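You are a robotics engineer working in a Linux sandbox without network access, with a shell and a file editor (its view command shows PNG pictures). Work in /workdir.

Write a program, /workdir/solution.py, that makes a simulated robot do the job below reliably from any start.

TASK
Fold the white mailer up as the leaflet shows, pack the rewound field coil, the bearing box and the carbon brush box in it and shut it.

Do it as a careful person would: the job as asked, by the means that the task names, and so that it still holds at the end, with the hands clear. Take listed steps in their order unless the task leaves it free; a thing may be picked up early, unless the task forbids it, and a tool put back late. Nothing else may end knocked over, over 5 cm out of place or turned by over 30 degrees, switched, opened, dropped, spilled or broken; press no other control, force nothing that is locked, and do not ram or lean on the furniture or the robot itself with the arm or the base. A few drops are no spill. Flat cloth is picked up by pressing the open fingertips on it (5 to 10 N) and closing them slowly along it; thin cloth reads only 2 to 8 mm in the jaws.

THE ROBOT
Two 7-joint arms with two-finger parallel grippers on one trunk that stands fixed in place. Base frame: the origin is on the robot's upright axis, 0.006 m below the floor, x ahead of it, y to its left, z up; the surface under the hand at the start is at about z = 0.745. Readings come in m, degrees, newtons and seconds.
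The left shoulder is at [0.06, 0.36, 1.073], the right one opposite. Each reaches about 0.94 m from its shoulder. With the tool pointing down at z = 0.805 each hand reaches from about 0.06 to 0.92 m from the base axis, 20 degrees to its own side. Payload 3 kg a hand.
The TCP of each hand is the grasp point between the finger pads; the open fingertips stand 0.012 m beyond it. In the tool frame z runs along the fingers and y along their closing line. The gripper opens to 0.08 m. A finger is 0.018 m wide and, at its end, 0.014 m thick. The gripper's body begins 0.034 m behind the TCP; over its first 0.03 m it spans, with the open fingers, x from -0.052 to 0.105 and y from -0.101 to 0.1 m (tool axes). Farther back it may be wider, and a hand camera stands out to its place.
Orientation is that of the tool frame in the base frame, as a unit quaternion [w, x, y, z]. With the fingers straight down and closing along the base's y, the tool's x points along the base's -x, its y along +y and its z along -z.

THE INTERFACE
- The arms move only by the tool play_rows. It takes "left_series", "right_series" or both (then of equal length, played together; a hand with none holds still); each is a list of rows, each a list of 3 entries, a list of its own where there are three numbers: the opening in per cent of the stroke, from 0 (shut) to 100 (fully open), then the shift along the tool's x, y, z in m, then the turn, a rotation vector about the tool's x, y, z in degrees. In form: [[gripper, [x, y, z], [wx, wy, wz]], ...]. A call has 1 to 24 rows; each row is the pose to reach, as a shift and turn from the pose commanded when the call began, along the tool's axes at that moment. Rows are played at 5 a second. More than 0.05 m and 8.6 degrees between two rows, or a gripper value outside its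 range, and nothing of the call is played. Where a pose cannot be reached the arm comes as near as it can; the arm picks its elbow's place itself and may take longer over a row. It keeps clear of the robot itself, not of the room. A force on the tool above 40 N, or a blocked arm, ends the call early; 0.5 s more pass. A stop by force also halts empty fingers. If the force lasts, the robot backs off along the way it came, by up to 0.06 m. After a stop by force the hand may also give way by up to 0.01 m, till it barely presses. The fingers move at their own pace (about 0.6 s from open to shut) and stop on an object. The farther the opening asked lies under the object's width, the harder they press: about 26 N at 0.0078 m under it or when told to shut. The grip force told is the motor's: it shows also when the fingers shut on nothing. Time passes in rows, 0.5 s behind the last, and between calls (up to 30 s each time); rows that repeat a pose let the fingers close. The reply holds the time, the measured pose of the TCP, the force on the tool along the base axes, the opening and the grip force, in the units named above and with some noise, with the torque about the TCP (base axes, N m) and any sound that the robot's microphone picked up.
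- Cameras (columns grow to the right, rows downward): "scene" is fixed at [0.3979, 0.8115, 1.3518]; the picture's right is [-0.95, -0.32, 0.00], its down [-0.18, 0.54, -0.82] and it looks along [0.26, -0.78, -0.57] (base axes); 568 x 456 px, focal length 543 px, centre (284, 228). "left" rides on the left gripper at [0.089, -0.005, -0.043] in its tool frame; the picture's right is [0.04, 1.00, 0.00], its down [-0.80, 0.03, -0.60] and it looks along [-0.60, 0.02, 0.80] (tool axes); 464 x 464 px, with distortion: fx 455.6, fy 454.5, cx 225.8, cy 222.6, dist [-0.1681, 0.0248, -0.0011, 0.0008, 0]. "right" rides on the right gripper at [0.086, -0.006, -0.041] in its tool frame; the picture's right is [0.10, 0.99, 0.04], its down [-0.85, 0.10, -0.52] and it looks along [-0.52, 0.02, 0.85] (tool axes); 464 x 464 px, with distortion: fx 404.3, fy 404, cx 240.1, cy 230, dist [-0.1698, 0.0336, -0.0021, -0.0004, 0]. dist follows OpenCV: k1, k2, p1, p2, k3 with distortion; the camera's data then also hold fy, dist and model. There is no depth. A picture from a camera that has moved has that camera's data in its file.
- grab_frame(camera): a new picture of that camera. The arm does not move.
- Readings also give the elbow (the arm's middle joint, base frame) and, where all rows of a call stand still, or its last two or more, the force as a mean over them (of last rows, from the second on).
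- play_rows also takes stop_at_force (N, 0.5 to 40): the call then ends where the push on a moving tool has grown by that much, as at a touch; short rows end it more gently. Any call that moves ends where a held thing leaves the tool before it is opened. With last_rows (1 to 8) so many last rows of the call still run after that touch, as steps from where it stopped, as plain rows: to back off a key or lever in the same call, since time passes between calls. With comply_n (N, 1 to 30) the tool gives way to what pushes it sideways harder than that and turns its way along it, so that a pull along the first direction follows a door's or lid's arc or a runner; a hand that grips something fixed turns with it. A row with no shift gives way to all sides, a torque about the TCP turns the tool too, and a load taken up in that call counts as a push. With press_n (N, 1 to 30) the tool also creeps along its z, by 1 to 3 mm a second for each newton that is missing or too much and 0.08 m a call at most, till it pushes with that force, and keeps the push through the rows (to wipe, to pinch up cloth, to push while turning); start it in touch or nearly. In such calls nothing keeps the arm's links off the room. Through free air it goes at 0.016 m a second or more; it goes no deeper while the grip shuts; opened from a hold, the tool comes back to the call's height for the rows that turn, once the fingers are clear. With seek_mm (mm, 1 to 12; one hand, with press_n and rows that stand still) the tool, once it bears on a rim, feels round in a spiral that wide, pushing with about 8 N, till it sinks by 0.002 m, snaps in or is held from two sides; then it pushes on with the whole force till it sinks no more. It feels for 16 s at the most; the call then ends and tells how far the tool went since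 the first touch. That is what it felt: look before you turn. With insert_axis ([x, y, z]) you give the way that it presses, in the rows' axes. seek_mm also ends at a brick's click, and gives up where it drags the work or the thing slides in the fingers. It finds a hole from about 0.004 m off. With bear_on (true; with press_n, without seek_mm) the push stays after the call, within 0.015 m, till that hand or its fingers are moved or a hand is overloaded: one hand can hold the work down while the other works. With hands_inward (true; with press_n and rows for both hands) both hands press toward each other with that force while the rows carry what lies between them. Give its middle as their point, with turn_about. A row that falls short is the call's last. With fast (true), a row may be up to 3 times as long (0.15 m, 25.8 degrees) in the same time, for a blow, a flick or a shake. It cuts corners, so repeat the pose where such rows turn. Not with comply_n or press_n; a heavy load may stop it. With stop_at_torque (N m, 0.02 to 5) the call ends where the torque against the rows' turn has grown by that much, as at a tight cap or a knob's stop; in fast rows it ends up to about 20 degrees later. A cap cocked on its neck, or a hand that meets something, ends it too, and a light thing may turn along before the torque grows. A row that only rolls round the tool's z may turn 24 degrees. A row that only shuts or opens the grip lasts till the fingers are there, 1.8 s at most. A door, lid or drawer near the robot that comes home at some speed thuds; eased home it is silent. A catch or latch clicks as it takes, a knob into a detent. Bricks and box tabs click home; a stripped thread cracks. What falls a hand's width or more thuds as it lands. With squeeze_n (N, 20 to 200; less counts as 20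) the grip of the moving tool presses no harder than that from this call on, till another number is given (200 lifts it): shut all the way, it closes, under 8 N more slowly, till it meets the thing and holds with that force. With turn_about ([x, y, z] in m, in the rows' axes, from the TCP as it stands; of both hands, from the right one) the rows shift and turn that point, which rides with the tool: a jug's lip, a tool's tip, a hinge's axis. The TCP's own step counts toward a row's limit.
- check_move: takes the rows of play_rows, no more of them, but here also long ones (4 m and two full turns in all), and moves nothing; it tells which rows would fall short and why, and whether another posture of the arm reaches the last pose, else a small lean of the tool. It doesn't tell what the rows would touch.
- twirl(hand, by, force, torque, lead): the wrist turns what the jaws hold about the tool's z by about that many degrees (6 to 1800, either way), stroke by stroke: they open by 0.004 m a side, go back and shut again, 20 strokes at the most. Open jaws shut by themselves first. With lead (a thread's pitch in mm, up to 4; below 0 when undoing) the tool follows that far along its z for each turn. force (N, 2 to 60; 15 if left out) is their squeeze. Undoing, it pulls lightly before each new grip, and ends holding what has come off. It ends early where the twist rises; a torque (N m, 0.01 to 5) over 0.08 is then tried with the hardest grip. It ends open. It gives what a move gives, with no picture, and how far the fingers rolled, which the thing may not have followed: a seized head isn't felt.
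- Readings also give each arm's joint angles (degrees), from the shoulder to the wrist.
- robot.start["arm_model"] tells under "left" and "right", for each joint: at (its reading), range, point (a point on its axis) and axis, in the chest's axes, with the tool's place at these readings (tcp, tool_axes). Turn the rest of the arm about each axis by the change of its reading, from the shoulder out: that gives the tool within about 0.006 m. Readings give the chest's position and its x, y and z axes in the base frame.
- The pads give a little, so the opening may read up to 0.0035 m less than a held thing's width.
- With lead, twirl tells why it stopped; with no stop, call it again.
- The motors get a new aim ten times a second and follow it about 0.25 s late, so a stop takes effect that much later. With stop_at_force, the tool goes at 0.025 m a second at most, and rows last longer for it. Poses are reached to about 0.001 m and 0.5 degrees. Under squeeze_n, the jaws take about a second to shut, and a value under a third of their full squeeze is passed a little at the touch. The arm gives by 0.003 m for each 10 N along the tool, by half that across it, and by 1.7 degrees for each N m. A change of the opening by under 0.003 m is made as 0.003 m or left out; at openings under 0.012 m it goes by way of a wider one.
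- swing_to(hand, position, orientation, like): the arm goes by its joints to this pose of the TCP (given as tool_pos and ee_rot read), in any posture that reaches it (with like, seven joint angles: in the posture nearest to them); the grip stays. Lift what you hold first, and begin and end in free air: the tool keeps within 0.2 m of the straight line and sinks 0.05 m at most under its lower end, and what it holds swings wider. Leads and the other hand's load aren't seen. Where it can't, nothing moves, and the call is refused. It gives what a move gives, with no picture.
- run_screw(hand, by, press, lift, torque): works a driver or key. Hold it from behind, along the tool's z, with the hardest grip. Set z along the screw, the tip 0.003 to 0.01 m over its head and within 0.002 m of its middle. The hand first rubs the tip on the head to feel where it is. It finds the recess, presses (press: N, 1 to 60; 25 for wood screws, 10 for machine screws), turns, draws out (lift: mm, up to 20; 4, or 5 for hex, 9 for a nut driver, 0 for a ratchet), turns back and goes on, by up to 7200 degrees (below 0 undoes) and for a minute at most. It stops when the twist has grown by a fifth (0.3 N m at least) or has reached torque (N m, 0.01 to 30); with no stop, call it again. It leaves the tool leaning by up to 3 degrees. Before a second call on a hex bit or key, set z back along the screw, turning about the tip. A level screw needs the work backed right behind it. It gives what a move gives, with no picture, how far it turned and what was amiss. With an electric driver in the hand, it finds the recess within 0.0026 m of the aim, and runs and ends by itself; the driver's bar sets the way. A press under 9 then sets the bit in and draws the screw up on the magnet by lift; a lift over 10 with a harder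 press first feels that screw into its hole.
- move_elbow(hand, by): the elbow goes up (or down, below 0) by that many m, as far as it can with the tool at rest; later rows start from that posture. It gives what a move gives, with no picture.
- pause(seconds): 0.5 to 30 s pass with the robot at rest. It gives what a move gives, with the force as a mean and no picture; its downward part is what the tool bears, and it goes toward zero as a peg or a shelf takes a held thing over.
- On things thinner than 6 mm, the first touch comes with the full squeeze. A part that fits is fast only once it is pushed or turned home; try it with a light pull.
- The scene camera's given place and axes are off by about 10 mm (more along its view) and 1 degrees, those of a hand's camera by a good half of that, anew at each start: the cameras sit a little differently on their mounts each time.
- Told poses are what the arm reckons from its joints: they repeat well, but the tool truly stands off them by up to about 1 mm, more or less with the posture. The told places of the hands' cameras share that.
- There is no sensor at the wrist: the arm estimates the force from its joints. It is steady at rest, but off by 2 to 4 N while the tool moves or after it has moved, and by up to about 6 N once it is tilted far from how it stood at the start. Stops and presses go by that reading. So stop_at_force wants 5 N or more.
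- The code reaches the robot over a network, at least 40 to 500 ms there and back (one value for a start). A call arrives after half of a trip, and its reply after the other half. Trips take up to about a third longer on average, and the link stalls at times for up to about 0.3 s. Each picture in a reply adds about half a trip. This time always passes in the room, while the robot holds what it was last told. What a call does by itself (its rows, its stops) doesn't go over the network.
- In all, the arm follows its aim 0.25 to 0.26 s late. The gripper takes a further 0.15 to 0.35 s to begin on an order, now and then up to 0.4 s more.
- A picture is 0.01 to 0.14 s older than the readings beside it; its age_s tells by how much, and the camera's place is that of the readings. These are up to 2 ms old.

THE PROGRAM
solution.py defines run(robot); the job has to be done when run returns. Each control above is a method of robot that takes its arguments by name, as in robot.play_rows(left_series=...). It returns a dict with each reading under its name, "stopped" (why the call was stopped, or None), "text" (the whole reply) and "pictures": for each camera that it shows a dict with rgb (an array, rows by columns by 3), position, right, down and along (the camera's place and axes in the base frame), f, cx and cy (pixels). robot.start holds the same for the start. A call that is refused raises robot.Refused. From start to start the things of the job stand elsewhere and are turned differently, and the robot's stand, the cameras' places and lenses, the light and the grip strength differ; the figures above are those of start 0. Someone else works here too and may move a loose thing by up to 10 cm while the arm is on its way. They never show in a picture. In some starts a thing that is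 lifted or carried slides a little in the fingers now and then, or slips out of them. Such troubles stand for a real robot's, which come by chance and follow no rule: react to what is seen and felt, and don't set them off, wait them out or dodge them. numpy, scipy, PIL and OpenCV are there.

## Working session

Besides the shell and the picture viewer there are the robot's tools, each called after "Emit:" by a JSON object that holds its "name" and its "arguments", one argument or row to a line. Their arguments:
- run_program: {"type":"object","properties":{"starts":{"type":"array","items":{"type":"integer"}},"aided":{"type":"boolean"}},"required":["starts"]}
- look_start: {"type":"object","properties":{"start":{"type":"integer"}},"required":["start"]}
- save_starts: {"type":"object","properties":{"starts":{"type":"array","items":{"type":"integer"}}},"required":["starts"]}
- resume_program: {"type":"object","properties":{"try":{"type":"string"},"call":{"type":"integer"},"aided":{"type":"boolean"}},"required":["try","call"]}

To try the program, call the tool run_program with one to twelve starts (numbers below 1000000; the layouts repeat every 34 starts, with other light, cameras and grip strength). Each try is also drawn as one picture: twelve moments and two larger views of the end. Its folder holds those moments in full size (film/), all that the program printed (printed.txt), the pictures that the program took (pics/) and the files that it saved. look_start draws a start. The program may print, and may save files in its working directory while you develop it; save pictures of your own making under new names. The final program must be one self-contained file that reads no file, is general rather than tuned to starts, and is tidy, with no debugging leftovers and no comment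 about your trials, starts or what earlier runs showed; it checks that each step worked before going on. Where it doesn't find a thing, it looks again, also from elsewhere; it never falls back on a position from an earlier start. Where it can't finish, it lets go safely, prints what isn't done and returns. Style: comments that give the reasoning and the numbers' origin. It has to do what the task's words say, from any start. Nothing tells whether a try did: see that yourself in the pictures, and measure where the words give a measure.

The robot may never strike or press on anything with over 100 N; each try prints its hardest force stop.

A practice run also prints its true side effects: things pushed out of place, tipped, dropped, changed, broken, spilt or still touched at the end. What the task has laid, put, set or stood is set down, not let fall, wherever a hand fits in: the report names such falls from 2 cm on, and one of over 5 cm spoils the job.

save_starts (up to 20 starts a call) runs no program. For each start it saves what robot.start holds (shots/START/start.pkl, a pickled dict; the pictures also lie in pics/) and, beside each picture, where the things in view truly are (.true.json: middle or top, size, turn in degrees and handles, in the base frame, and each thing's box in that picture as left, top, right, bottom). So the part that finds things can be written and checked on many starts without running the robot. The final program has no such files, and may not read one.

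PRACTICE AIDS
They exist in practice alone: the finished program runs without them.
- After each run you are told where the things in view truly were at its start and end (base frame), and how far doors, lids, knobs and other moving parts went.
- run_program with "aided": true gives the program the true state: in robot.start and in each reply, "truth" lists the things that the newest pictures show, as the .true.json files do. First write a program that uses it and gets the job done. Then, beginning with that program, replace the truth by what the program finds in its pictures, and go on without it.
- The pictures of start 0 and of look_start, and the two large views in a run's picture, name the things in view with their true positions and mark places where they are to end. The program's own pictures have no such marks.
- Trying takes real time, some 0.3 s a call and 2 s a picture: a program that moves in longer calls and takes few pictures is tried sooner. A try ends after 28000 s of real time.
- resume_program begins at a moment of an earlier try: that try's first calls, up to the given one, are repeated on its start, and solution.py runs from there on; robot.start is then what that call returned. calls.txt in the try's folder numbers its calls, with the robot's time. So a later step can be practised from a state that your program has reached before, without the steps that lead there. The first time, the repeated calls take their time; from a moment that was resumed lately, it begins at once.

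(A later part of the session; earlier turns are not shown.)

Emit:
{"name": "run_program", "arguments": {
  "starts": [68,69,70,71,72,73,75,76],
  "aided": true
}}

```text
start 68: the program ran to its end; ended at 770 s after 330 calls; force stops 0; side effects: none; picture: runs/097_start68/film.png
truly, at the start (base frame, m): white mailer middle [0.568, 0.105, 0.747], turned -121.0 degrees; rewound field coil middle [0.58, -0.238, 0.755], turned 170.0 degrees; white mailer inside top [0.572, 0.103, 0.748], turned -121.0 degrees; bearing box middle [0.807, 0.404, 0.754], turned 81.0 degrees; carbon brush box middle [0.709, -0.158, 0.754], turned -80.0 degrees; white mailer right inner wall middle [0.465, -0.065, 0.747], turned to 0.0 degrees (shut 90.0, open 0.0); white mailer right back ear middle [0.583, -0.047, 0.747], turned to 0.0 degrees (shut 90.0, open 0.0); white mailer right wall top middle [0.483, -0.036, 0.747], turned to 0.0 degrees (shut 90.0, open 0.0); white mailer right lid wing middle [0.67, -0.085, 0.747], turned to 0.0 degrees (shut 90.0, open 0.0); white mailer right outer wall middle [0.501, -0.006, 0.747], turned to 0.0 degrees (shut 90.0, open 0.0); white mailer left front ear middle [0.553, 0.257, 0.747], turned to -0.0 degrees (shut 90.0, open 0.0); white mailer right front ear middle [0.427, 0.048, 0.747], turned to -0.0 degrees (shut 90.0, open 0.0); white mailer back wall middle [0.648, 0.057, 0.747], turned to -0.0 degrees (shut 90.0, open 0.0); white mailer lid middle [0.726, 0.009, 0.747], turned to -0.0 degrees (shut 90.0, open 0.0); white mailer left wall top middle [0.654, 0.246, 0.747], turned to 0.0 degrees (shut 90.0, open 0.0); white mailer left inner wall middle [0.671, 0.275, 0.747], turned to 0.0 degrees (shut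 90.0, open 0.0)
truly, at the end (base frame, m): white mailer left wall top middle [0.513, 0.095, 0.81], turned to 90.0 degrees (shut 90.0, open 0.0); white mailer right wall top middle [0.537, -0.094, 0.81], turned to 94.9 degrees (shut 90.0, open 0.0); white mailer left lid wing middle [0.514, 0.086, 0.784], turned to 92.3 degrees (shut 90.0, open 0.0); white mailer right lid wing middle [0.536, -0.081, 0.785], turned to 100.9 degrees (shut 90.0, open 0.0); white mailer left outer wall middle [0.512, 0.098, 0.779], turned to 89.6 degrees (shut 90.0, open 0.0); white mailer right outer wall middle [0.538, -0.097, 0.779], turned to 89.6 degrees (shut 90.0, open 0.0); white mailer left inner wall middle [0.513, 0.091, 0.779], turned to 89.3 degrees (shut 90.0, open 0.0); white mailer right inner wall middle [0.537, -0.09, 0.778], turned to 85.4 degrees (shut 90.0, open 0.0); white mailer lid middle [0.525, 0.001, 0.808], turned to 91.0 degrees (shut 90.0, open 0.0); white mailer front wall middle [0.464, -0.007, 0.778], turned to 89.1 degrees (shut 90.0, open 0.0); white mailer tuck flap middle [0.467, -0.007, 0.777], turned to 88.6 degrees (shut 90.0, open 0.0); white mailer back wall middle [0.585, 0.008, 0.779], turned to 91.2 degrees (shut 90.0, open 0.0)
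truly, parts that move: white mailer right inner wall turns from 90 (shut) to 0 (open) degrees: 0 at the start, 0 to 109.8 on the way, 85.4 at the end; white mailer right back ear turns from 90 (shut) to 0 (open) degrees: 0 at the start, 0 to 126.9 on the way, 89.6 at the end; white mailer right wall top turns from 90 (shut) to 0 (open) degrees: 0 at the start, -0.1 to 99.3 on the way, 94.9 at the end; white mailer right lid wing turns from 90 (shut) to 0 (open) degrees: 0 at the start, 0 to 172 on the way, 100.9 at the end; white mailer right outer wall turns from 90 (shut) to 0 (open) degrees: 0 at the start, -0.1 to 91.1 on the way, 89.6 at the end; white mailer left front ear turns from 90 (shut) to 0 (open) degrees: -0 at the start, -0.2 to 160.1 on the way, 89.5 at the end; white mailer right front ear turns from 90 (shut) to 0 (open) degrees: -0 at the start, -0 to 133.3 on the way, 89.5 at the end; white mailer back wall turns from 90 (shut) to 0 (open) degrees: -0 at the start, -0 to 91.2 on the way, 91.2 at the end
The mailer is folded, packed and shut.

start 69: the program ran to its end; ended at 830 s after 368 calls; force stops 0; side effects: none; picture: runs/097_start69/film.png
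truly, at the start (base frame, m): white mailer middle [0.734, 0.108, 0.744], turned 97.0 degrees; rewound field coil middle [0.611, 0.308, 0.752], turned 174.0 degrees; white mailer inside top [0.73, 0.108, 0.746], turned 97.0 degrees; bearing box middle [0.642, -0.301, 0.752], turned -50.0 degrees; carbon brush box middle [0.559, -0.231, 0.751], turned 47.0 degrees; white mailer right lid wing middle [0.536, 0.194, 0.744], turned to -0.0 degrees (shut 90.0, open 0.0); white mailer lid middle [0.551, 0.084, 0.744], turned to -0.0 degrees (shut 90.0, open 0.0); white mailer right back ear middle [0.627, 0.218, 0.744], turned to -0.0 degrees (shut 90.0, open 0.0); white mailer tuck flap middle [0.464, 0.073, 0.744], turned to 0.0 degrees (shut 90.0, open 0.0); white mailer back wall middle [0.642, 0.096, 0.744], turned to 0.0 degrees (shut 90.0, open 0.0); white mailer right outer wall middle [0.717, 0.237, 0.744], turned to 0.0 degrees (shut 90.0, open 0.0); white mailer right wall top middle [0.713, 0.272, 0.744], turned to -0.0 degrees (shut 90.0, open 0.0); white mailer left inner wall middle [0.76, -0.089, 0.744], turned to -0.0 degrees (shut 90.0, open 0.0); white mailer left lid wing middle [0.564, -0.025, 0.744], turned to -0.0 degrees (shut 90.0, open 0.0); white mailer right inner wall middle [0.708, 0.306, 0.744], turned to -0.0 degrees (shut 90.0, open 0.0); white mailer left back ear middle [0.659, -0.025, 0.744], turned to -0.0 degrees (shut 90.0, open 0.0)
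truly, at the end (base frame, m): white mailer middle [0.542, 0.004, 0.744], turned -86.0 degrees; white mailer left wall top middle [0.535, 0.099, 0.807], turned to 89.7 degrees (shut 90.0, open 0.0); white mailer right wall top middle [0.548, -0.091, 0.807], turned to 88.8 degrees (shut 90.0, open 0.0); white mailer left lid wing middle [0.536, 0.089, 0.782], turned to 93.1 degrees (shut 90.0, open 0.0); white mailer right lid wing middle [0.548, -0.083, 0.782], turned to 89.1 degrees (shut 90.0, open 0.0); white mailer left outer wall middle [0.535, 0.102, 0.776], turned to 89.6 degrees (shut 90.0, open 0.0); white mailer right outer wall middle [0.548, -0.094, 0.776], turned to 89.6 degrees (shut 90.0, open 0.0); white mailer left inner wall middle [0.535, 0.095, 0.776], turned to 89.6 degrees (shut 90.0, open 0.0); white mailer right inner wall middle [0.548, -0.087, 0.776], turned to 90.5 degrees (shut 90.0, open 0.0); white mailer lid middle [0.542, 0.004, 0.805], turned to 91.0 degrees (shut 90.0, open 0.0); white mailer front wall middle [0.48, 0.0, 0.776], turned to 89.2 degrees (shut 90.0, open 0.0); white mailer tuck flap middle [0.483, 0.0, 0.775], turned to 88.6 degrees (shut 90.0, open 0.0); white mailer back wall middle [0.602, 0.008, 0.776], turned to 91.2 degrees (shut 90.0, open 0.0)
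truly, parts that move: white mailer right lid wing turns from 90 (shut) to 0 (open) degrees: -0 at the start, -0 to 172 on the way, 89.1 at the end; white mailer lid turns from 90 (shut) to 0 (open) degrees: -0 at the start, -0.5 to 91 on the way, 91 at the end; white mailer right back ear turns from 90 (shut) to 0 (open) degrees: -0 at the start, -0 to 135.8 on the way, 89.6 at the end; white mailer tuck flap turns from 90 (shut) to 0 (open) degrees: 0 at the start, -0.8 to 114.8 on the way, 88.6 at the end; white mailer back wall turns from 90 (shut) to 0 (open) degrees: 0 at the start, 0 to 91.2 on the way, 91.2 at the end; white mailer right outer wall turns from 90 (shut) to 0 (open) degrees: 0 at the start, -0.1 to 91.4 on the way, 89.6 at the end; white mailer right wall top turns from 90 (shut) to 0 (open) degrees: -0 at the start, -0.1 to 99.2 on the way, 88.8 at the end; white mailer left inner wall turns from 90 (shut) to 0 (open) degrees: -0 at the start, -0 to 108.4 on the way, 89.6 at the end
The mailer is folded, packed and shut.

start 70: the program ran to its end; ended at 754 s after 347 calls; force stops 1, the hardest at 40 N; side effects: none; picture: runs/097_start70/film.png
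truly, at the start (base frame, m): white mailer middle [0.499, 0.012, 0.75], turned -59.0 degrees; rewound field coil middle [0.597, 0.431, 0.758], turned 102.0 degrees; white mailer inside top [0.503, 0.015, 0.751], turned -59.0 degrees; bearing box middle [0.655, -0.156, 0.76], turned 67.0 degrees; carbon brush box middle [0.469, -0.304, 0.757], turned -70.0 degrees; white mailer left lid wing middle [0.603, 0.202, 0.75], turned to 0.0 degrees (shut 90.0, open 0.0); white mailer left back ear middle [0.516, 0.165, 0.75], turned to 0.0 degrees (shut 90.0, open 0.0); white mailer lid middle [0.658, 0.106, 0.75], turned to -0.0 degrees (shut 90.0, open 0.0); white mailer tuck flap middle [0.734, 0.151, 0.75], turned to -0.0 degrees (shut 90.0, open 0.0); white mailer right inner wall middle [0.601, -0.159, 0.75], turned to -0.0 degrees (shut 90.0, open 0.0); white mailer right wall top middle [0.583, -0.129, 0.75], turned to -0.0 degrees (shut 90.0, open 0.0); white mailer back wall middle [0.58, 0.06, 0.75], turned to 0.0 degrees (shut 90.0, open 0.0); white mailer right front ear middle [0.483, -0.14, 0.75], turned to -0.0 degrees (shut 90.0, open 0.0); white mailer left wall top middle [0.415, 0.154, 0.75], turned to -0.0 degrees (shut 90.0, open 0.0); white mailer left inner wall middle [0.398, 0.184, 0.75], turned to -0.0 degrees (shut 90.0, open 0.0); white mailer left outer wall middle [0.433, 0.124, 0.75], turned to 0.0 degrees (shut 90.0, open 0.0)
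truly, at the end (base frame, m): white mailer left wall top middle [0.476, 0.096, 0.813], turned to 90.1 degrees (shut 90.0, open 0.0); white mailer right wall top middle [0.49, -0.094, 0.812], turned to 94.9 degrees (shut 90.0, open 0.0); white mailer left lid wing middle [0.477, 0.087, 0.787], turned to 93.0 degrees (shut 90.0, open 0.0); white mailer right lid wing middle [0.489, -0.085, 0.787], turned to 92.8 degrees (shut 90.0, open 0.0); white mailer left outer wall middle [0.476, 0.099, 0.781], turned to 89.6 degrees (shut 90.0, open 0.0); white mailer left inner wall middle [0.476, 0.092, 0.782], turned to 89.2 degrees (shut 90.0, open 0.0); white mailer right outer wall middle [0.49, -0.097, 0.781], turned to 89.6 degrees (shut 90.0, open 0.0); white mailer right inner wall middle [0.489, -0.091, 0.781], turned to 85.4 degrees (shut 90.0, open 0.0); white mailer lid middle [0.483, 0.001, 0.81], turned to 91.0 degrees (shut 90.0, open 0.0); white mailer front wall middle [0.421, -0.003, 0.781], turned to 89.2 degrees (shut 90.0, open 0.0); white mailer tuck flap middle [0.424, -0.003, 0.78], turned to 88.6 degrees (shut 90.0, open 0.0); white mailer back wall middle [0.543, 0.005, 0.781], turned to 91.2 degrees (shut 90.0, open 0.0)
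truly, parts that move: white mailer left lid wing turns from 90 (shut) to 0 (open) degrees: 0 at the start, 0 to 172 on the way, 93 at the end; white mailer left back ear turns from 90 (shut) to 0 (open) degrees: 0 at the start, -0.8 to 162 on the way, 89.6 at the end; white mailer lid turns from 90 (shut) to 0 (open) degrees: -0 at the start, -0.6 to 91 on the way, 91 at the end; white mailer tuck flap turns from 90 (shut) to 0 (open) degrees: -0 at the start, -0.9 to 112.4 on the way, 88.6 at the end; white mailer right inner wall turns from 90 (shut) to 0 (open) degrees: -0 at the start, -0.1 to 105.4 on the way, 85.4 at the end; white mailer right wall top turns from 90 (shut) to 0 (open) degrees: -0 at the start, -0.1 to 99.4 on the way, 94.9 at the end; white mailer back wall turns from 90 (shut) to 0 (open) degrees: 0 at the start, 0 to 91.2 on the way, 91.2 at the end; white mailer right front ear turns from 90 (shut) to 0 (open) degrees: -0 at the start, -0.3 to 132.6 on the way, 89.5 at the end
While packing the bearing box: a finger came down on something at the bearing box
The mailer is folded, packed and shut.

start 71: the program ran to its end; ended at 717 s after 343 calls; force stops 0; side effects: none; picture: runs/097_start71/film.png
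truly, at the start (base frame, m): white mailer middle [0.573, 0.029, 0.738], turned -86.0 degrees; rewound field coil middle [0.665, 0.396, 0.746], turned -65.0 degrees; white mailer inside top [0.577, 0.029, 0.739], turned -86.0 degrees; bearing box middle [0.654, -0.335, 0.745], turned 16.0 degrees; carbon brush box middle [0.542, -0.275, 0.745], turned -79.0 degrees; white mailer right inner wall middle [0.587, -0.17, 0.738], turned to 0.0 degrees (shut 90.0, open 0.0); white mailer right wall top middle [0.585, -0.136, 0.738], turned to 0.0 degrees (shut 90.0, open 0.0); white mailer left inner wall middle [0.56, 0.228, 0.738], turned to 0.0 degrees (shut 90.0, open 0.0); white mailer left wall top middle [0.562, 0.193, 0.738], turned to 0.0 degrees (shut 90.0, open 0.0); white mailer right back ear middle [0.673, -0.087, 0.738], turned to 0.0 degrees (shut 90.0, open 0.0); white mailer right outer wall middle [0.582, -0.101, 0.738], turned to 0.0 degrees (shut 90.0, open 0.0); white mailer left outer wall middle [0.565, 0.159, 0.738], turned to 0.0 degrees (shut 90.0, open 0.0); white mailer left back ear middle [0.657, 0.157, 0.738], turned to 0.0 degrees (shut 90.0, open 0.0); white mailer right lid wing middle [0.766, -0.069, 0.738], turned to 0.0 degrees (shut 90.0, open 0.0); white mailer left front ear middle [0.474, 0.145, 0.738], turned to -0.0 degrees (shut 90.0, open 0.0); white mailer right front ear middle [0.49, -0.099, 0.738], turned to -0.0 degrees (shut 90.0, open 0.0)
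truly, at the end (base frame, m): white mailer right wall top middle [0.548, -0.094, 0.801], turned to 89.0 degrees (shut 90.0, open 0.0); white mailer left wall top middle [0.539, 0.096, 0.801], turned to 90.2 degrees (shut 90.0, open 0.0); white mailer right lid wing middle [0.548, -0.086, 0.775], turned to 89.1 degrees (shut 90.0, open 0.0); white mailer left lid wing middle [0.539, 0.087, 0.775], turned to 92.7 degrees (shut 90.0, open 0.0); white mailer right outer wall middle [0.548, -0.097, 0.77], turned to 89.6 degrees (shut 90.0, open 0.0); white mailer left outer wall middle [0.538, 0.099, 0.77], turned to 89.6 degrees (shut 90.0, open 0.0); white mailer right inner wall middle [0.548, -0.09, 0.77], turned to 90.4 degrees (shut 90.0, open 0.0); white mailer left inner wall middle [0.539, 0.092, 0.77], turned to 89.1 degrees (shut 90.0, open 0.0); white mailer lid middle [0.544, 0.001, 0.799], turned to 91.0 degrees (shut 90.0, open 0.0); white mailer front wall middle [0.481, -0.002, 0.769], turned to 89.2 degrees (shut 90.0, open 0.0); white mailer tuck flap middle [0.484, -0.002, 0.768], turned to 88.6 degrees (shut 90.0, open 0.0); white mailer back wall middle [0.604, 0.004, 0.77], turned to 91.2 degrees (shut 90.0, open 0.0)
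truly, parts that move: white mailer right inner wall turns from 90 (shut) to 0 (open) degrees: 0 at the start, 0 to 110.2 on the way, 90.4 at the end; white mailer right wall top turns from 90 (shut) to 0 (open) degrees: 0 at the start, -0.1 to 99.3 on the way, 89 at the end; white mailer left inner wall turns from 90 (shut) to 0 (open) degrees: 0 at the start, 0 to 103.9 on the way, 89.1 at the end; white mailer left wall top turns from 90 (shut) to 0 (open) degrees: 0 at the start, -0.1 to 99.3 on the way, 90.2 at the end; white mailer right back ear turns from 90 (shut) to 0 (open) degrees: 0 at the start, -0.1 to 127.3 on the way, 89.6 at the end; white mailer right outer wall turns from 90 (shut) to 0 (open) degrees: 0 at the start, 0 to 91.4 on the way, 89.6 at the end; white mailer left outer wall turns from 90 (shut) to 0 (open) degrees: 0 at the start, -0.8 to 90.4 on the way, 89.6 at the end; white mailer left back ear turns from 90 (shut) to 0 (open) degrees: 0 at the start, 0 to 160.5 on the way, 89.6 at the end
The mailer is folded, packed and shut.

start 72: the program ran to its end; ended at 1004 s after 521 calls; force stops 1, the hardest at 40 N; side effects: none; picture: runs/097_start72/film.png
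truly, at the start (base frame, m): white mailer middle [0.463, 0.027, 0.736], turned -60.0 degrees; rewound field coil middle [0.479, 0.279, 0.743], turned 36.0 degrees; white mailer inside top [0.466, 0.029, 0.737], turned -60.0 degrees; bearing box middle [0.574, -0.281, 0.743], turned 50.0 degrees; carbon brush box middle [0.467, -0.427, 0.744], turned 14.0 degrees; white mailer lid middle [0.623, 0.118, 0.736], turned to -0.0 degrees (shut 90.0, open 0.0); white mailer back wall middle [0.544, 0.073, 0.736], turned to -0.0 degrees (shut 90.0, open 0.0); white mailer left lid wing middle [0.57, 0.214, 0.736], turned to 0.0 degrees (shut 90.0, open 0.0); white mailer left back ear middle [0.482, 0.179, 0.736], turned to 0.0 degrees (shut 90.0, open 0.0); white mailer tuck flap middle [0.7, 0.161, 0.736], turned to -0.0 degrees (shut 90.0, open 0.0); white mailer right lid wing middle [0.679, 0.022, 0.736], turned to 0.0 degrees (shut 90.0, open 0.0); white mailer left outer wall middle [0.399, 0.14, 0.736], turned to 0.0 degrees (shut 90.0, open 0.0); white mailer right back ear middle [0.603, -0.034, 0.736], turned to 0.0 degrees (shut 90.0, open 0.0); white mailer left wall top middle [0.382, 0.17, 0.736], turned to 0.0 degrees (shut 90.0, open 0.0); white mailer right front ear middle [0.444, -0.125, 0.736], turned to -0.0 degrees (shut 90.0, open 0.0); white mailer right inner wall middle [0.561, -0.146, 0.736], turned to 0.0 degrees (shut 90.0, open 0.0)
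truly, at the end (base frame, m): white mailer middle [0.451, 0.01, 0.736], turned -80.0 degrees; rewound field coil middle [0.457, -0.034, 0.746], turned 11.0 degrees; white mailer inside top [0.455, 0.011, 0.737], turned -80.0 degrees; bearing box middle [0.441, 0.056, 0.746], turned 100.0 degrees; carbon brush box middle [0.449, 0.012, 0.747], turned 10.0 degrees; white mailer left lid wing middle [0.494, 0.13, 0.86], turned to -0.2 degrees (shut 90.0, open 0.0); yellow test plug middle [0.574, 0.583, 0.741], turned -91.0 degrees; white mailer right lid wing middle [0.533, -0.087, 0.86], turned to 0.5 degrees (shut 90.0, open 0.0); white mailer left wall top middle [0.434, 0.104, 0.799], turned to 90.0 degrees (shut 90.0, open 0.0); scrap tray middle [0.522, -0.648, 0.747], turned -144.0 degrees; white mailer tuck flap middle [0.514, 0.022, 0.947], turned to -0.0 degrees (shut 90.0, open 0.0); white mailer left outer wall middle [0.434, 0.107, 0.768], turned to 89.6 degrees (shut 90.0, open 0.0); white mailer right wall top middle [0.468, -0.083, 0.799], turned to 90.0 degrees (shut 90.0, open 0.0); white mailer left inner wall middle [0.435, 0.1, 0.768], turned to 89.3 degrees (shut 90.0, open 0.0); white mailer left front ear middle [0.401, 0.098, 0.767], turned to 89.5 degrees (shut 90.0, open 0.0)
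truly, parts that move: white mailer lid turns from 90 (shut) to 0 (open) degrees: -0 at the start, -0.2 to 6.2 on the way, 0 at the end; white mailer back wall turns from 90 (shut) to 0 (open) degrees: -0 at the start, -0 to 89.3 on the way, 89.3 at the end; white mailer left lid wing turns from 90 (shut) to 0 (open) degrees: 0 at the start, -0.2 to 1.3 on the way, -0.2 at the end; white mailer left back ear turns from 90 (shut) to 0 (open) degrees: 0 at the start, -0.1 to 161.3 on the way, 89.5 at the end; white mailer tuck flap turns from 90 (shut) to 0 (open) degrees: -0 at the start, -0 to -0 on the way, -0 at the end; white mailer right lid wing turns from 90 (shut) to 0 (open) degrees: 0 at the start, 0 to 3.3 on the way, 0.5 at the end; white mailer left outer wall turns from 90 (shut) to 0 (open) degrees: 0 at the start, -1.8 to 90.4 on the way, 89.6 at the end; white mailer right back ear turns from 90 (shut) to 0 (open) degrees: 0 at the start, -0.1 to 134.8 on the way, 89.5 at the end
While packing the carbon brush box: the carbon brush box is nowhere to be seen
While packing the carbon brush box: the carbon brush box is nowhere to be seen
While packing the carbon brush box: the carbon brush box is nowhere to be seen
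While packing the carbon brush box: the carbon brush box is nowhere to be seen
While packing the carbon brush box: the carbon brush box is nowhere to be seen
While packing the carbon brush box: the carbon brush box is nowhere to be seen
Not done: packing the carbon brush box, shutting the lid

start 73: the program ran to its end; ended at 777 s after 358 calls; force stops 0; side effects: none; picture: runs/097_start73/film.png
truly, at the start (base frame, m): white mailer middle [0.415, -0.077, 0.743], turned -65.0 degrees; rewound field coil middle [0.454, 0.406, 0.75], turned 53.0 degrees; white mailer inside top [0.418, -0.075, 0.745], turned -65.0 degrees; bearing box middle [0.374, -0.344, 0.751], turned -121.0 degrees; carbon brush box middle [0.474, -0.284, 0.753], turned 17.0 degrees; white mailer left back ear middle [0.447, 0.073, 0.743], turned to 0.0 degrees (shut 90.0, open 0.0); white mailer left lid wing middle [0.537, 0.101, 0.743], turned to 0.0 degrees (shut 90.0, open 0.0); white mailer back wall middle [0.499, -0.038, 0.743], turned to -0.0 degrees (shut 90.0, open 0.0); white mailer lid middle [0.582, 0.0, 0.743], turned to -0.0 degrees (shut 90.0, open 0.0); white mailer left outer wall middle [0.36, 0.042, 0.743], turned to 0.0 degrees (shut 90.0, open 0.0); white mailer left wall top middle [0.346, 0.073, 0.743], turned to 0.0 degrees (shut 90.0, open 0.0); white mailer left inner wall middle [0.332, 0.105, 0.743], turned to 0.0 degrees (shut 90.0, open 0.0); white mailer tuck flap middle [0.662, 0.037, 0.743], turned to -0.0 degrees (shut 90.0, open 0.0); white mailer right inner wall middle [0.497, -0.258, 0.743], turned to 0.0 degrees (shut 90.0, open 0.0); white mailer right wall top middle [0.483, -0.226, 0.743], turned to -0.0 degrees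 (shut 90.0, open 0.0); white mailer left front ear middle [0.28, -0.003, 0.743], turned to -0.0 degrees (shut 90.0, open 0.0)
truly, at the end (base frame, m): white mailer right wall top middle [0.462, -0.087, 0.806], turned to 89.6 degrees (shut 90.0, open 0.0); white mailer left wall top middle [0.435, 0.101, 0.806], turned to 89.9 degrees (shut 90.0, open 0.0); white mailer right lid wing middle [0.461, -0.08, 0.781], turned to 89.1 degrees (shut 90.0, open 0.0); white mailer left lid wing middle [0.436, 0.092, 0.781], turned to 92.6 degrees (shut 90.0, open 0.0); white mailer right outer wall middle [0.462, -0.091, 0.775], turned to 89.6 degrees (shut 90.0, open 0.0); white mailer left outer wall middle [0.434, 0.104, 0.775], turned to 89.6 degrees (shut 90.0, open 0.0); white mailer right inner wall middle [0.461, -0.084, 0.775], turned to 89.8 degrees (shut 90.0, open 0.0); white mailer left inner wall middle [0.435, 0.097, 0.775], turned to 89.5 degrees (shut 90.0, open 0.0); white mailer lid middle [0.449, 0.007, 0.804], turned to 90.3 degrees (shut 90.0, open 0.0); white mailer tuck flap middle [0.39, -0.002, 0.775], turned to 89.3 degrees (shut 90.0, open 0.0); white mailer front wall middle [0.387, -0.002, 0.774], turned to 89.1 degrees (shut 90.0, open 0.0); white mailer back wall middle [0.509, 0.015, 0.775], turned to 91.2 degrees (shut 90.0, open 0.0)
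truly, parts that move: white mailer left back ear turns from 90 (shut) to 0 (open) degrees: 0 at the start, 0 to 159.2 on the way, 89.6 at the end; white mailer left lid wing turns from 90 (shut) to 0 (open) degrees: 0 at the start, 0 to 172 on the way, 92.6 at the end; white mailer back wall turns from 90 (shut) to 0 (open) degrees: -0 at the start, -0 to 91.2 on the way, 91.2 at the end; white mailer lid turns from 90 (shut) to 0 (open) degrees: -0 at the start, -0.7 to 90.3 on the way, 90.3 at the end; white mailer left outer wall turns from 90 (shut) to 0 (open) degrees: 0 at the start, -0.7 to 90.4 on the way, 89.6 at the end; white mailer left wall top turns from 90 (shut) to 0 (open) degrees: 0 at the start, -0.1 to 99.3 on the way, 89.9 at the end; white mailer left inner wall turns from 90 (shut) to 0 (open) degrees: 0 at the start, 0 to 109.2 on the way, 89.5 at the end; white mailer tuck flap turns from 90 (shut) to 0 (open) degrees: -0 at the start, -0.2 to 117.8 on the way, 89.3 at the end
While making room where the rewound field coil lies: the left hand does not hold the rewound field coil
The mailer is folded, packed and shut.

start 75: the program ran to its end; ended at 717 s after 346 calls; force stops 0; side effects: none; picture: runs/097_start75/film.png
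truly, at the start (base frame, m): white mailer middle [0.584, 0.042, 0.74], turned -122.0 degrees; rewound field coil middle [0.544, 0.424, 0.747], turned 119.0 degrees; white mailer inside top [0.588, 0.04, 0.741], turned -122.0 degrees; bearing box middle [0.677, -0.128, 0.75], turned -9.0 degrees; carbon brush box middle [0.524, -0.247, 0.748], turned -141.0 degrees; white mailer left front ear middle [0.572, 0.195, 0.74], turned to -0.0 degrees (shut 90.0, open 0.0); white mailer left wall top middle [0.672, 0.182, 0.74], turned to -0.0 degrees (shut 90.0, open 0.0); white mailer left outer wall middle [0.653, 0.152, 0.74], turned to -0.0 degrees (shut 90.0, open 0.0); white mailer left inner wall middle [0.69, 0.211, 0.74], turned to -0.0 degrees (shut 90.0, open 0.0); white mailer front wall middle [0.506, 0.092, 0.74], turned to 0.0 degrees (shut 90.0, open 0.0); white mailer right lid wing middle [0.682, -0.15, 0.739], turned to -0.0 degrees (shut 90.0, open 0.0); white mailer right back ear middle [0.597, -0.11, 0.74], turned to 0.0 degrees (shut 90.0, open 0.0); white mailer right inner wall middle [0.478, -0.126, 0.74], turned to 0.0 degrees (shut 90.0, open 0.0); white mailer right wall top middle [0.496, -0.097, 0.74], turned to -0.0 degrees (shut 90.0, open 0.0); white mailer left back ear middle [0.727, 0.097, 0.739], turned to 0.0 degrees (shut 90.0, open 0.0); white mailer right outer wall middle [0.515, -0.068, 0.74], turned to 0.0 degrees (shut 90.0, open 0.0)
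truly, at the end (base frame, m): white mailer left wall top middle [0.542, 0.098, 0.803], turned to 89.5 degrees (shut 90.0, open 0.0); white mailer right wall top middle [0.552, -0.092, 0.802], turned to 90.5 degrees (shut 90.0, open 0.0); white mailer left lid wing middle [0.543, 0.088, 0.777], turned to 92.7 degrees (shut 90.0, open 0.0); white mailer right lid wing middle [0.552, -0.085, 0.777], turned to 89.1 degrees (shut 90.0, open 0.0); white mailer left outer wall middle [0.542, 0.101, 0.771], turned to 89.6 degrees (shut 90.0, open 0.0); white mailer left inner wall middle [0.542, 0.094, 0.772], turned to 89.9 degrees (shut 90.0, open 0.0); white mailer right outer wall middle [0.553, -0.096, 0.771], turned to 89.6 degrees (shut 90.0, open 0.0); white mailer right inner wall middle [0.552, -0.089, 0.771], turned to 88.8 degrees (shut 90.0, open 0.0); white mailer lid middle [0.548, 0.003, 0.8], turned to 91.0 degrees (shut 90.0, open 0.0); white mailer front wall middle [0.485, -0.001, 0.771], turned to 89.2 degrees (shut 90.0, open 0.0); white mailer tuck flap middle [0.488, -0.001, 0.77], turned to 88.6 degrees (shut 90.0, open 0.0); white mailer back wall middle [0.608, 0.006, 0.771], turned to 91.2 degrees (shut 90.0, open 0.0)
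truly, parts that move: white mailer left front ear turns from 90 (shut) to 0 (open) degrees: -0 at the start, -0.2 to 160.1 on the way, 89.5 at the end; white mailer left wall top turns from 90 (shut) to 0 (open) degrees: -0 at the start, -0.1 to 99.3 on the way, 89.5 at the end; white mailer left outer wall turns from 90 (shut) to 0 (open) degrees: -0 at the start, -1.2 to 90.4 on the way, 89.6 at the end; white mailer left inner wall turns from 90 (shut) to 0 (open) degrees: -0 at the start, -0 to 110.1 on the way, 89.9 at the end; white mailer front wall turns from 90 (shut) to 0 (open) degrees: 0 at the start, 0 to 133.6 on the way, 89.2 at the end; white mailer right lid wing turns from 90 (shut) to 0 (open) degrees: -0 at the start, -0 to 172 on the way, 89.1 at the end; white mailer right back ear turns from 90 (shut) to 0 (open) degrees: 0 at the start, -0.1 to 124.6 on the way, 89.6 at the end; white mailer right inner wall turns from 90 (shut) to 0 (open) degrees: 0 at the start, 0 to 109.7 on the way, 88.8 at the end
While packing the bearing box: the right hand does not hold the bearing box
The mailer is folded, packed and shut.

start 76: the program ran to its end; ended at 726 s after 345 calls; force stops 0; side effects: none; picture: runs/097_start76/film.png
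truly, at the start (base frame, m): white mailer middle [0.574, 0.043, 0.734], turned -103.0 degrees; rewound field coil middle [0.67, -0.11, 0.744], turned -164.0 degrees; white mailer inside top [0.578, 0.042, 0.736], turned -103.0 degrees; bearing box middle [0.513, 0.492, 0.741], turned 34.0 degrees; carbon brush box middle [0.474, -0.086, 0.744], turned 90.0 degrees; white mailer right inner wall middle [0.531, -0.152, 0.734], turned to 0.0 degrees (shut 90.0, open 0.0); white mailer right wall top middle [0.538, -0.118, 0.734], turned to 0.0 degrees (shut 90.0, open 0.0); white mailer right outer wall middle [0.546, -0.084, 0.734], turned to -0.0 degrees (shut 90.0, open 0.0); white mailer right back ear middle [0.637, -0.097, 0.734], turned to -0.0 degrees (shut 90.0, open 0.0); white mailer right front ear middle [0.458, -0.057, 0.734], turned to -0.0 degrees (shut 90.0, open 0.0); white mailer right lid wing middle [0.731, -0.106, 0.734], turned to -0.0 degrees (shut 90.0, open 0.0); white mailer left front ear middle [0.512, 0.182, 0.734], turned to -0.0 degrees (shut 90.0, open 0.0); white mailer back wall middle [0.665, 0.022, 0.734], turned to -0.0 degrees (shut 90.0, open 0.0); white mailer left wall top middle [0.61, 0.204, 0.734], turned to -0.0 degrees (shut 90.0, open 0.0); white mailer left inner wall middle [0.618, 0.237, 0.734], turned to -0.0 degrees (shut 90.0, open 0.0); white mailer left outer wall middle [0.603, 0.17, 0.734], turned to -0.0 degrees (shut 90.0, open 0.0)
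truly, at the end (base frame, m): white mailer right wall top middle [0.53, -0.091, 0.797], turned to 89.1 degrees (shut 90.0, open 0.0); white mailer left wall top middle [0.52, 0.099, 0.797], turned to 90.0 degrees (shut 90.0, open 0.0); white mailer right lid wing middle [0.53, -0.084, 0.771], turned to 89.1 degrees (shut 90.0, open 0.0); white mailer left lid wing middle [0.52, 0.089, 0.771], turned to 92.7 degrees (shut 90.0, open 0.0); white mailer right outer wall middle [0.531, -0.095, 0.766], turned to 89.6 degrees (shut 90.0, open 0.0); white mailer left outer wall middle [0.519, 0.102, 0.766], turned to 89.6 degrees (shut 90.0, open 0.0); white mailer right inner wall middle [0.53, -0.088, 0.766], turned to 90.2 degrees (shut 90.0, open 0.0); white mailer left inner wall middle [0.52, 0.095, 0.766], turned to 89.4 degrees (shut 90.0, open 0.0); white mailer lid middle [0.525, 0.004, 0.795], turned to 91.0 degrees (shut 90.0, open 0.0); white mailer front wall middle [0.463, 0.0, 0.765], turned to 89.2 degrees (shut 90.0, open 0.0); white mailer tuck flap middle [0.466, 0.0, 0.764], turned to 88.6 degrees (shut 90.0, open 0.0); white mailer back wall middle [0.586, 0.007, 0.766], turned to 91.2 degrees (shut 90.0, open 0.0)
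truly, parts that move: white mailer right inner wall turns from 90 (shut) to 0 (open) degrees: 0 at the start, 0 to 109.8 on the way, 90.2 at the end; white mailer right wall top turns from 90 (shut) to 0 (open) degrees: 0 at the start, -0.1 to 99.3 on the way, 89.1 at the end; white mailer right outer wall turns from 90 (shut) to 0 (open) degrees: -0 at the start, -0.4 to 92.3 on the way, 89.6 at the end; white mailer right back ear turns from 90 (shut) to 0 (open) degrees: -0 at the start, -0.7 to 135.4 on the way, 89.6 at the end; white mailer right front ear turns from 90 (shut) to 0 (open) degrees: -0 at the start, -0 to 133.5 on the way, 89.5 at the end; white mailer right lid wing turns from 90 (shut) to 0 (open) degrees: -0 at the start, -1.1 to 172 on the way, 89.1 at the end; white mailer left front ear turns from 90 (shut) to 0 (open) degrees: -0 at the start, -0.2 to 160 on the way, 89.5 at the end; white mailer back wall turns from 90 (shut) to 0 (open) degrees: -0 at the start, -0 to 91.2 on the way, 91.2 at the end
While packing the carbon brush box: the right hand does not hold the carbon brush box
The mailer is folded, packed and shut.
```

```bash
cd /workdir && ./su 8; for d in runs/097*; do grep -o "calibrate q[0-9.-]*" $d/out.txt | cut -c11- | tr '\n' ' '; grep -o "watch q[0-9.-]*" $d/out.txt | sort | head -1; done
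```

```text
097_start68 rw=90
## The mailer is folded, packed and shut.
097_start69 box 0,1,0/0,0,0 L=2 rw=88
## The mailer is folded, packed and shut.
097_start70 rw=93
   ! 11 {'stopped': 'stopped in row 22 (right hand): the force on the tool passed its limit at 40 N 
## While packing the bearing box: a finger came down on something at the bearing box
## The mailer is folded, packed and shut.
097_start71 rw=85
## The mailer is folded, packed and shut.
097_start72
   ! 52 {'stopped': 'stopped in row 8 (right hand): the force on the tool passed its limit at 40 N 
## While packing the carbon brush box: the carbon brush box is nowhere to be seen
## While packing the carbon brush box: the carbon brush box is nowhere to be seen
## While packing the carbon brush box: the carbon brush box is nowhere to be seen
## While packing the carbon brush box: the carbon brush box is nowhere to be seen
## While packing the carbon brush box: the carbon brush box is nowhere to be seen
## While packing the carbon brush box: the carbon brush box is nowhere to be seen
## Not done: packing the carbon brush box, shutting the lid
097_start73 rw=89
## While making room where the rewound field coil lies: the left hand does not hold the rewound field coil
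## The mailer is folded, packed and shut.
097_start75 box -1,3,-1/0,0,0 rw=87 L=2
## While packing the bearing box: the right hand does not hold the bearing box
## The mailer is folded, packed and shut.
097_start76 rw=86
## While packing the carbon brush box: the right hand does not hold the carbon brush box
## The mailer is folded, packed and shut.
q0.98 q0.98 q0.97 watch q0.55
q0.99 q0.99 q0.97 watch q0.69
q0.90 q0.90 q0.97 watch q0.65
q0.97 q0.98 q0.98 watch q0.65
q0.97 q0.98 q0.97 watch q0.63
q0.96 q0.96 q0.98 watch q0.75
q0.98 q0.98 q0.98 watch q0.73
q0.89 q0.89 q0.98 watch q0.70
```

```bash
cd /workdir && ls runs/097_start72 && ls runs/097_start72/pics | tail -30 && tail -60 runs/097_start72/out.txt
```

```text
calls.txt
film
film.png
log.pkl
out.txt
pics
printed.txt
solution.py
543_right.json
543_right.png
545_left.json
545_left.png
546_right.json
546_right.png
548_left.json
548_left.png
549_right.json
549_right.png
551_left.json
551_left.png
552_right.json
552_right.png
554_left.json
554_left.png
557_left.json
557_left.png
558_right.json
558_right.png
560_left.json
560_left.png
561_right.json
561_right.png
563_left.json
563_left.png
564_right.json
564_right.png
566_left.json
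566_left.png
441 let_go:60 R[420,400,318 F0,0,0 g80.1] 
442 let_go:62 R[420,400,318 F0,0,0 g80.1] 
443 let_go:65 R[420,400,403 F0,0,-1 g80.1] 
444 let_go:67 R[420,399,329 F1,0,0 g80.1] 
445 let_go:60 L[-139,695,247 F3,0,0 g80.1] 
446 let_go:62 L[-139,695,247 F3,0,0 g80.1] 
447 let_go:65 L[-139,692,332 F2,0,0 g80.1] 
448 let_go:67 L[-420,400,328 F3,0,0 g80.1] 
449 look_at:98 L[-10,448,273 F2,1,1 g80.1] R[420,400,318 F2,0,0 g80.1] 
== 450 look brush None
451 look_at:98 L[-420,400,318 F2,0,-1 g80.1] R[207,458,275 F1,0,-1 g80.1] 
== 452 look brush None
453 look_at:98 L[-420,400,318 F2,1,1 g80.1] R[426,465,274 F1,2,-1 g80.1] 
== 454 look brush None
455 views_from:51 L[-249,378,488 F3,-1,1 g80.1] R[250,379,489 F1,-1,-1 g80.1] 
458 views_from:51 L[-249,378,489 F2,0,0 g80.1] R[250,380,489 F0,1,-1 g80.1] 
461 views_from:51 L[-249,378,488 F3,1,1 g80.1] R[250,379,489 F1,0,-1 g80.1] 
464 look_at:98 L[-11,449,273 F1,0,1 g80.1] R[420,400,318 F1,0,0 g80.1] 
== 465 look brush None
466 views_from:51 L[-400,378,488 F3,0,1 g80.1] R[400,379,488 F-1,0,-1 g80.1] 
469 views_from:51 L[-399,379,489 F2,1,0 g80.1] R[400,379,488 F1,1,-1 g80.1] 
472 views_from:51 L[-400,379,488 F3,1,0 g80.1] R[400,379,488 F1,1,-1 g80.1] 
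475 look_at:98 L[-8,449,273 F3,1,0 g80.1] R[420,400,318 F1,1,0 g80.1] 
== 476 look brush None
## While packing the carbon brush box: the carbon brush box is nowhere to be seen
477 let_go:60 R[420,400,318 F1,1,0 g80.1] 
478 let_go:62 R[420,400,318 F1,1,0 g80.1] 
479 let_go:65 R[420,400,403 F0,1,0 g80.1] 
480 let_go:67 R[419,399,329 F1,0,-1 g80.1] 
481 let_go:60 L[-8,449,273 F0,2,0 g80.1] 
482 let_go:62 L[-8,449,273 F0,2,0 g80.1] 
483 let_go:65 L[-8,479,352 F2,0,-1 g80.1] 
484 let_go:67 L[-420,400,328 F4,-1,-1 g80.1] 
485 look_at:98 L[-9,449,274 F2,0,1 g80.1] R[420,400,318 F1,1,0 g80.1] 
== 486 look brush None
487 look_at:98 L[-419,400,318 F2,0,1 g80.1] R[207,458,274 F0,0,-1 g80.1] 
== 488 look brush None
489 look_at:98 L[-419,400,318 F2,1,1 g80.1] R[426,465,273 F0,2,-2 g80.1] 
== 490 look brush None
491 views_from:51 L[-250,378,488 F2,0,0 g80.1] R[250,379,489 F0,-1,0 g80.1] 
494 views_from:51 L[-249,379,488 F2,0,0 g80.1] R[250,380,488 F0,1,-1 g80.1] 
497 views_from:51 L[-249,378,488 F3,0,1 g80.1] R[250,379,489 F0,0,0 g80.1] 
500 look_at:98 L[-10,449,273 F1,1,0 g80.1] R[419,400,318 F1,-1,0 g80.1] 
== 501 look brush None
502 views_from:51 L[-399,378,488 F2,1,0 g80.1] R[400,379,488 F1,0,-1 g80.1] 
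505 views_from:51 L[-399,378,489 F2,-1,0 g80.1] R[400,378,488 F0,0,-1 g80.1] 
508 views_from:51 L[-399,379,488 F3,0,0 g80.1] R[400,378,488 F0,0,0 g80.1] 
511 look_at:98 L[-9,449,274 F1,2,0 g80.1] R[420,400,318 F1,0,0 g80.1] 
== 512 look brush None
## While packing the carbon brush box: the carbon brush box is nowhere to be seen
513 let_go:60 R[419,400,318 F1,0,0 g80.1] 
514 let_go:62 R[419,400,318 F1,0,0 g80.1] 
515 let_go:65 R[419,399,403 F2,1,-1 g80.1] 
516 let_go:67 R[420,399,329 F0,0,0 g80.1] 
517 let_go:60 L[-9,449,274 F2,2,0 g80.1] 
518 let_go:62 L[-9,449,274 F2,2,0 g80.1] 
519 let_go:65 L[-8,478,351 F2,2,-1 g80.1] 
520 let_go:67 L[-420,400,329 F3,0,0 g80.1] 
   ~ 521 left 26,-44,-32,152,-23,69,10 > -6,-37,-3,153,-2,64,-8 0.2,0.0,0.3
## Not done: packing the carbon brush box, shutting the lid
```

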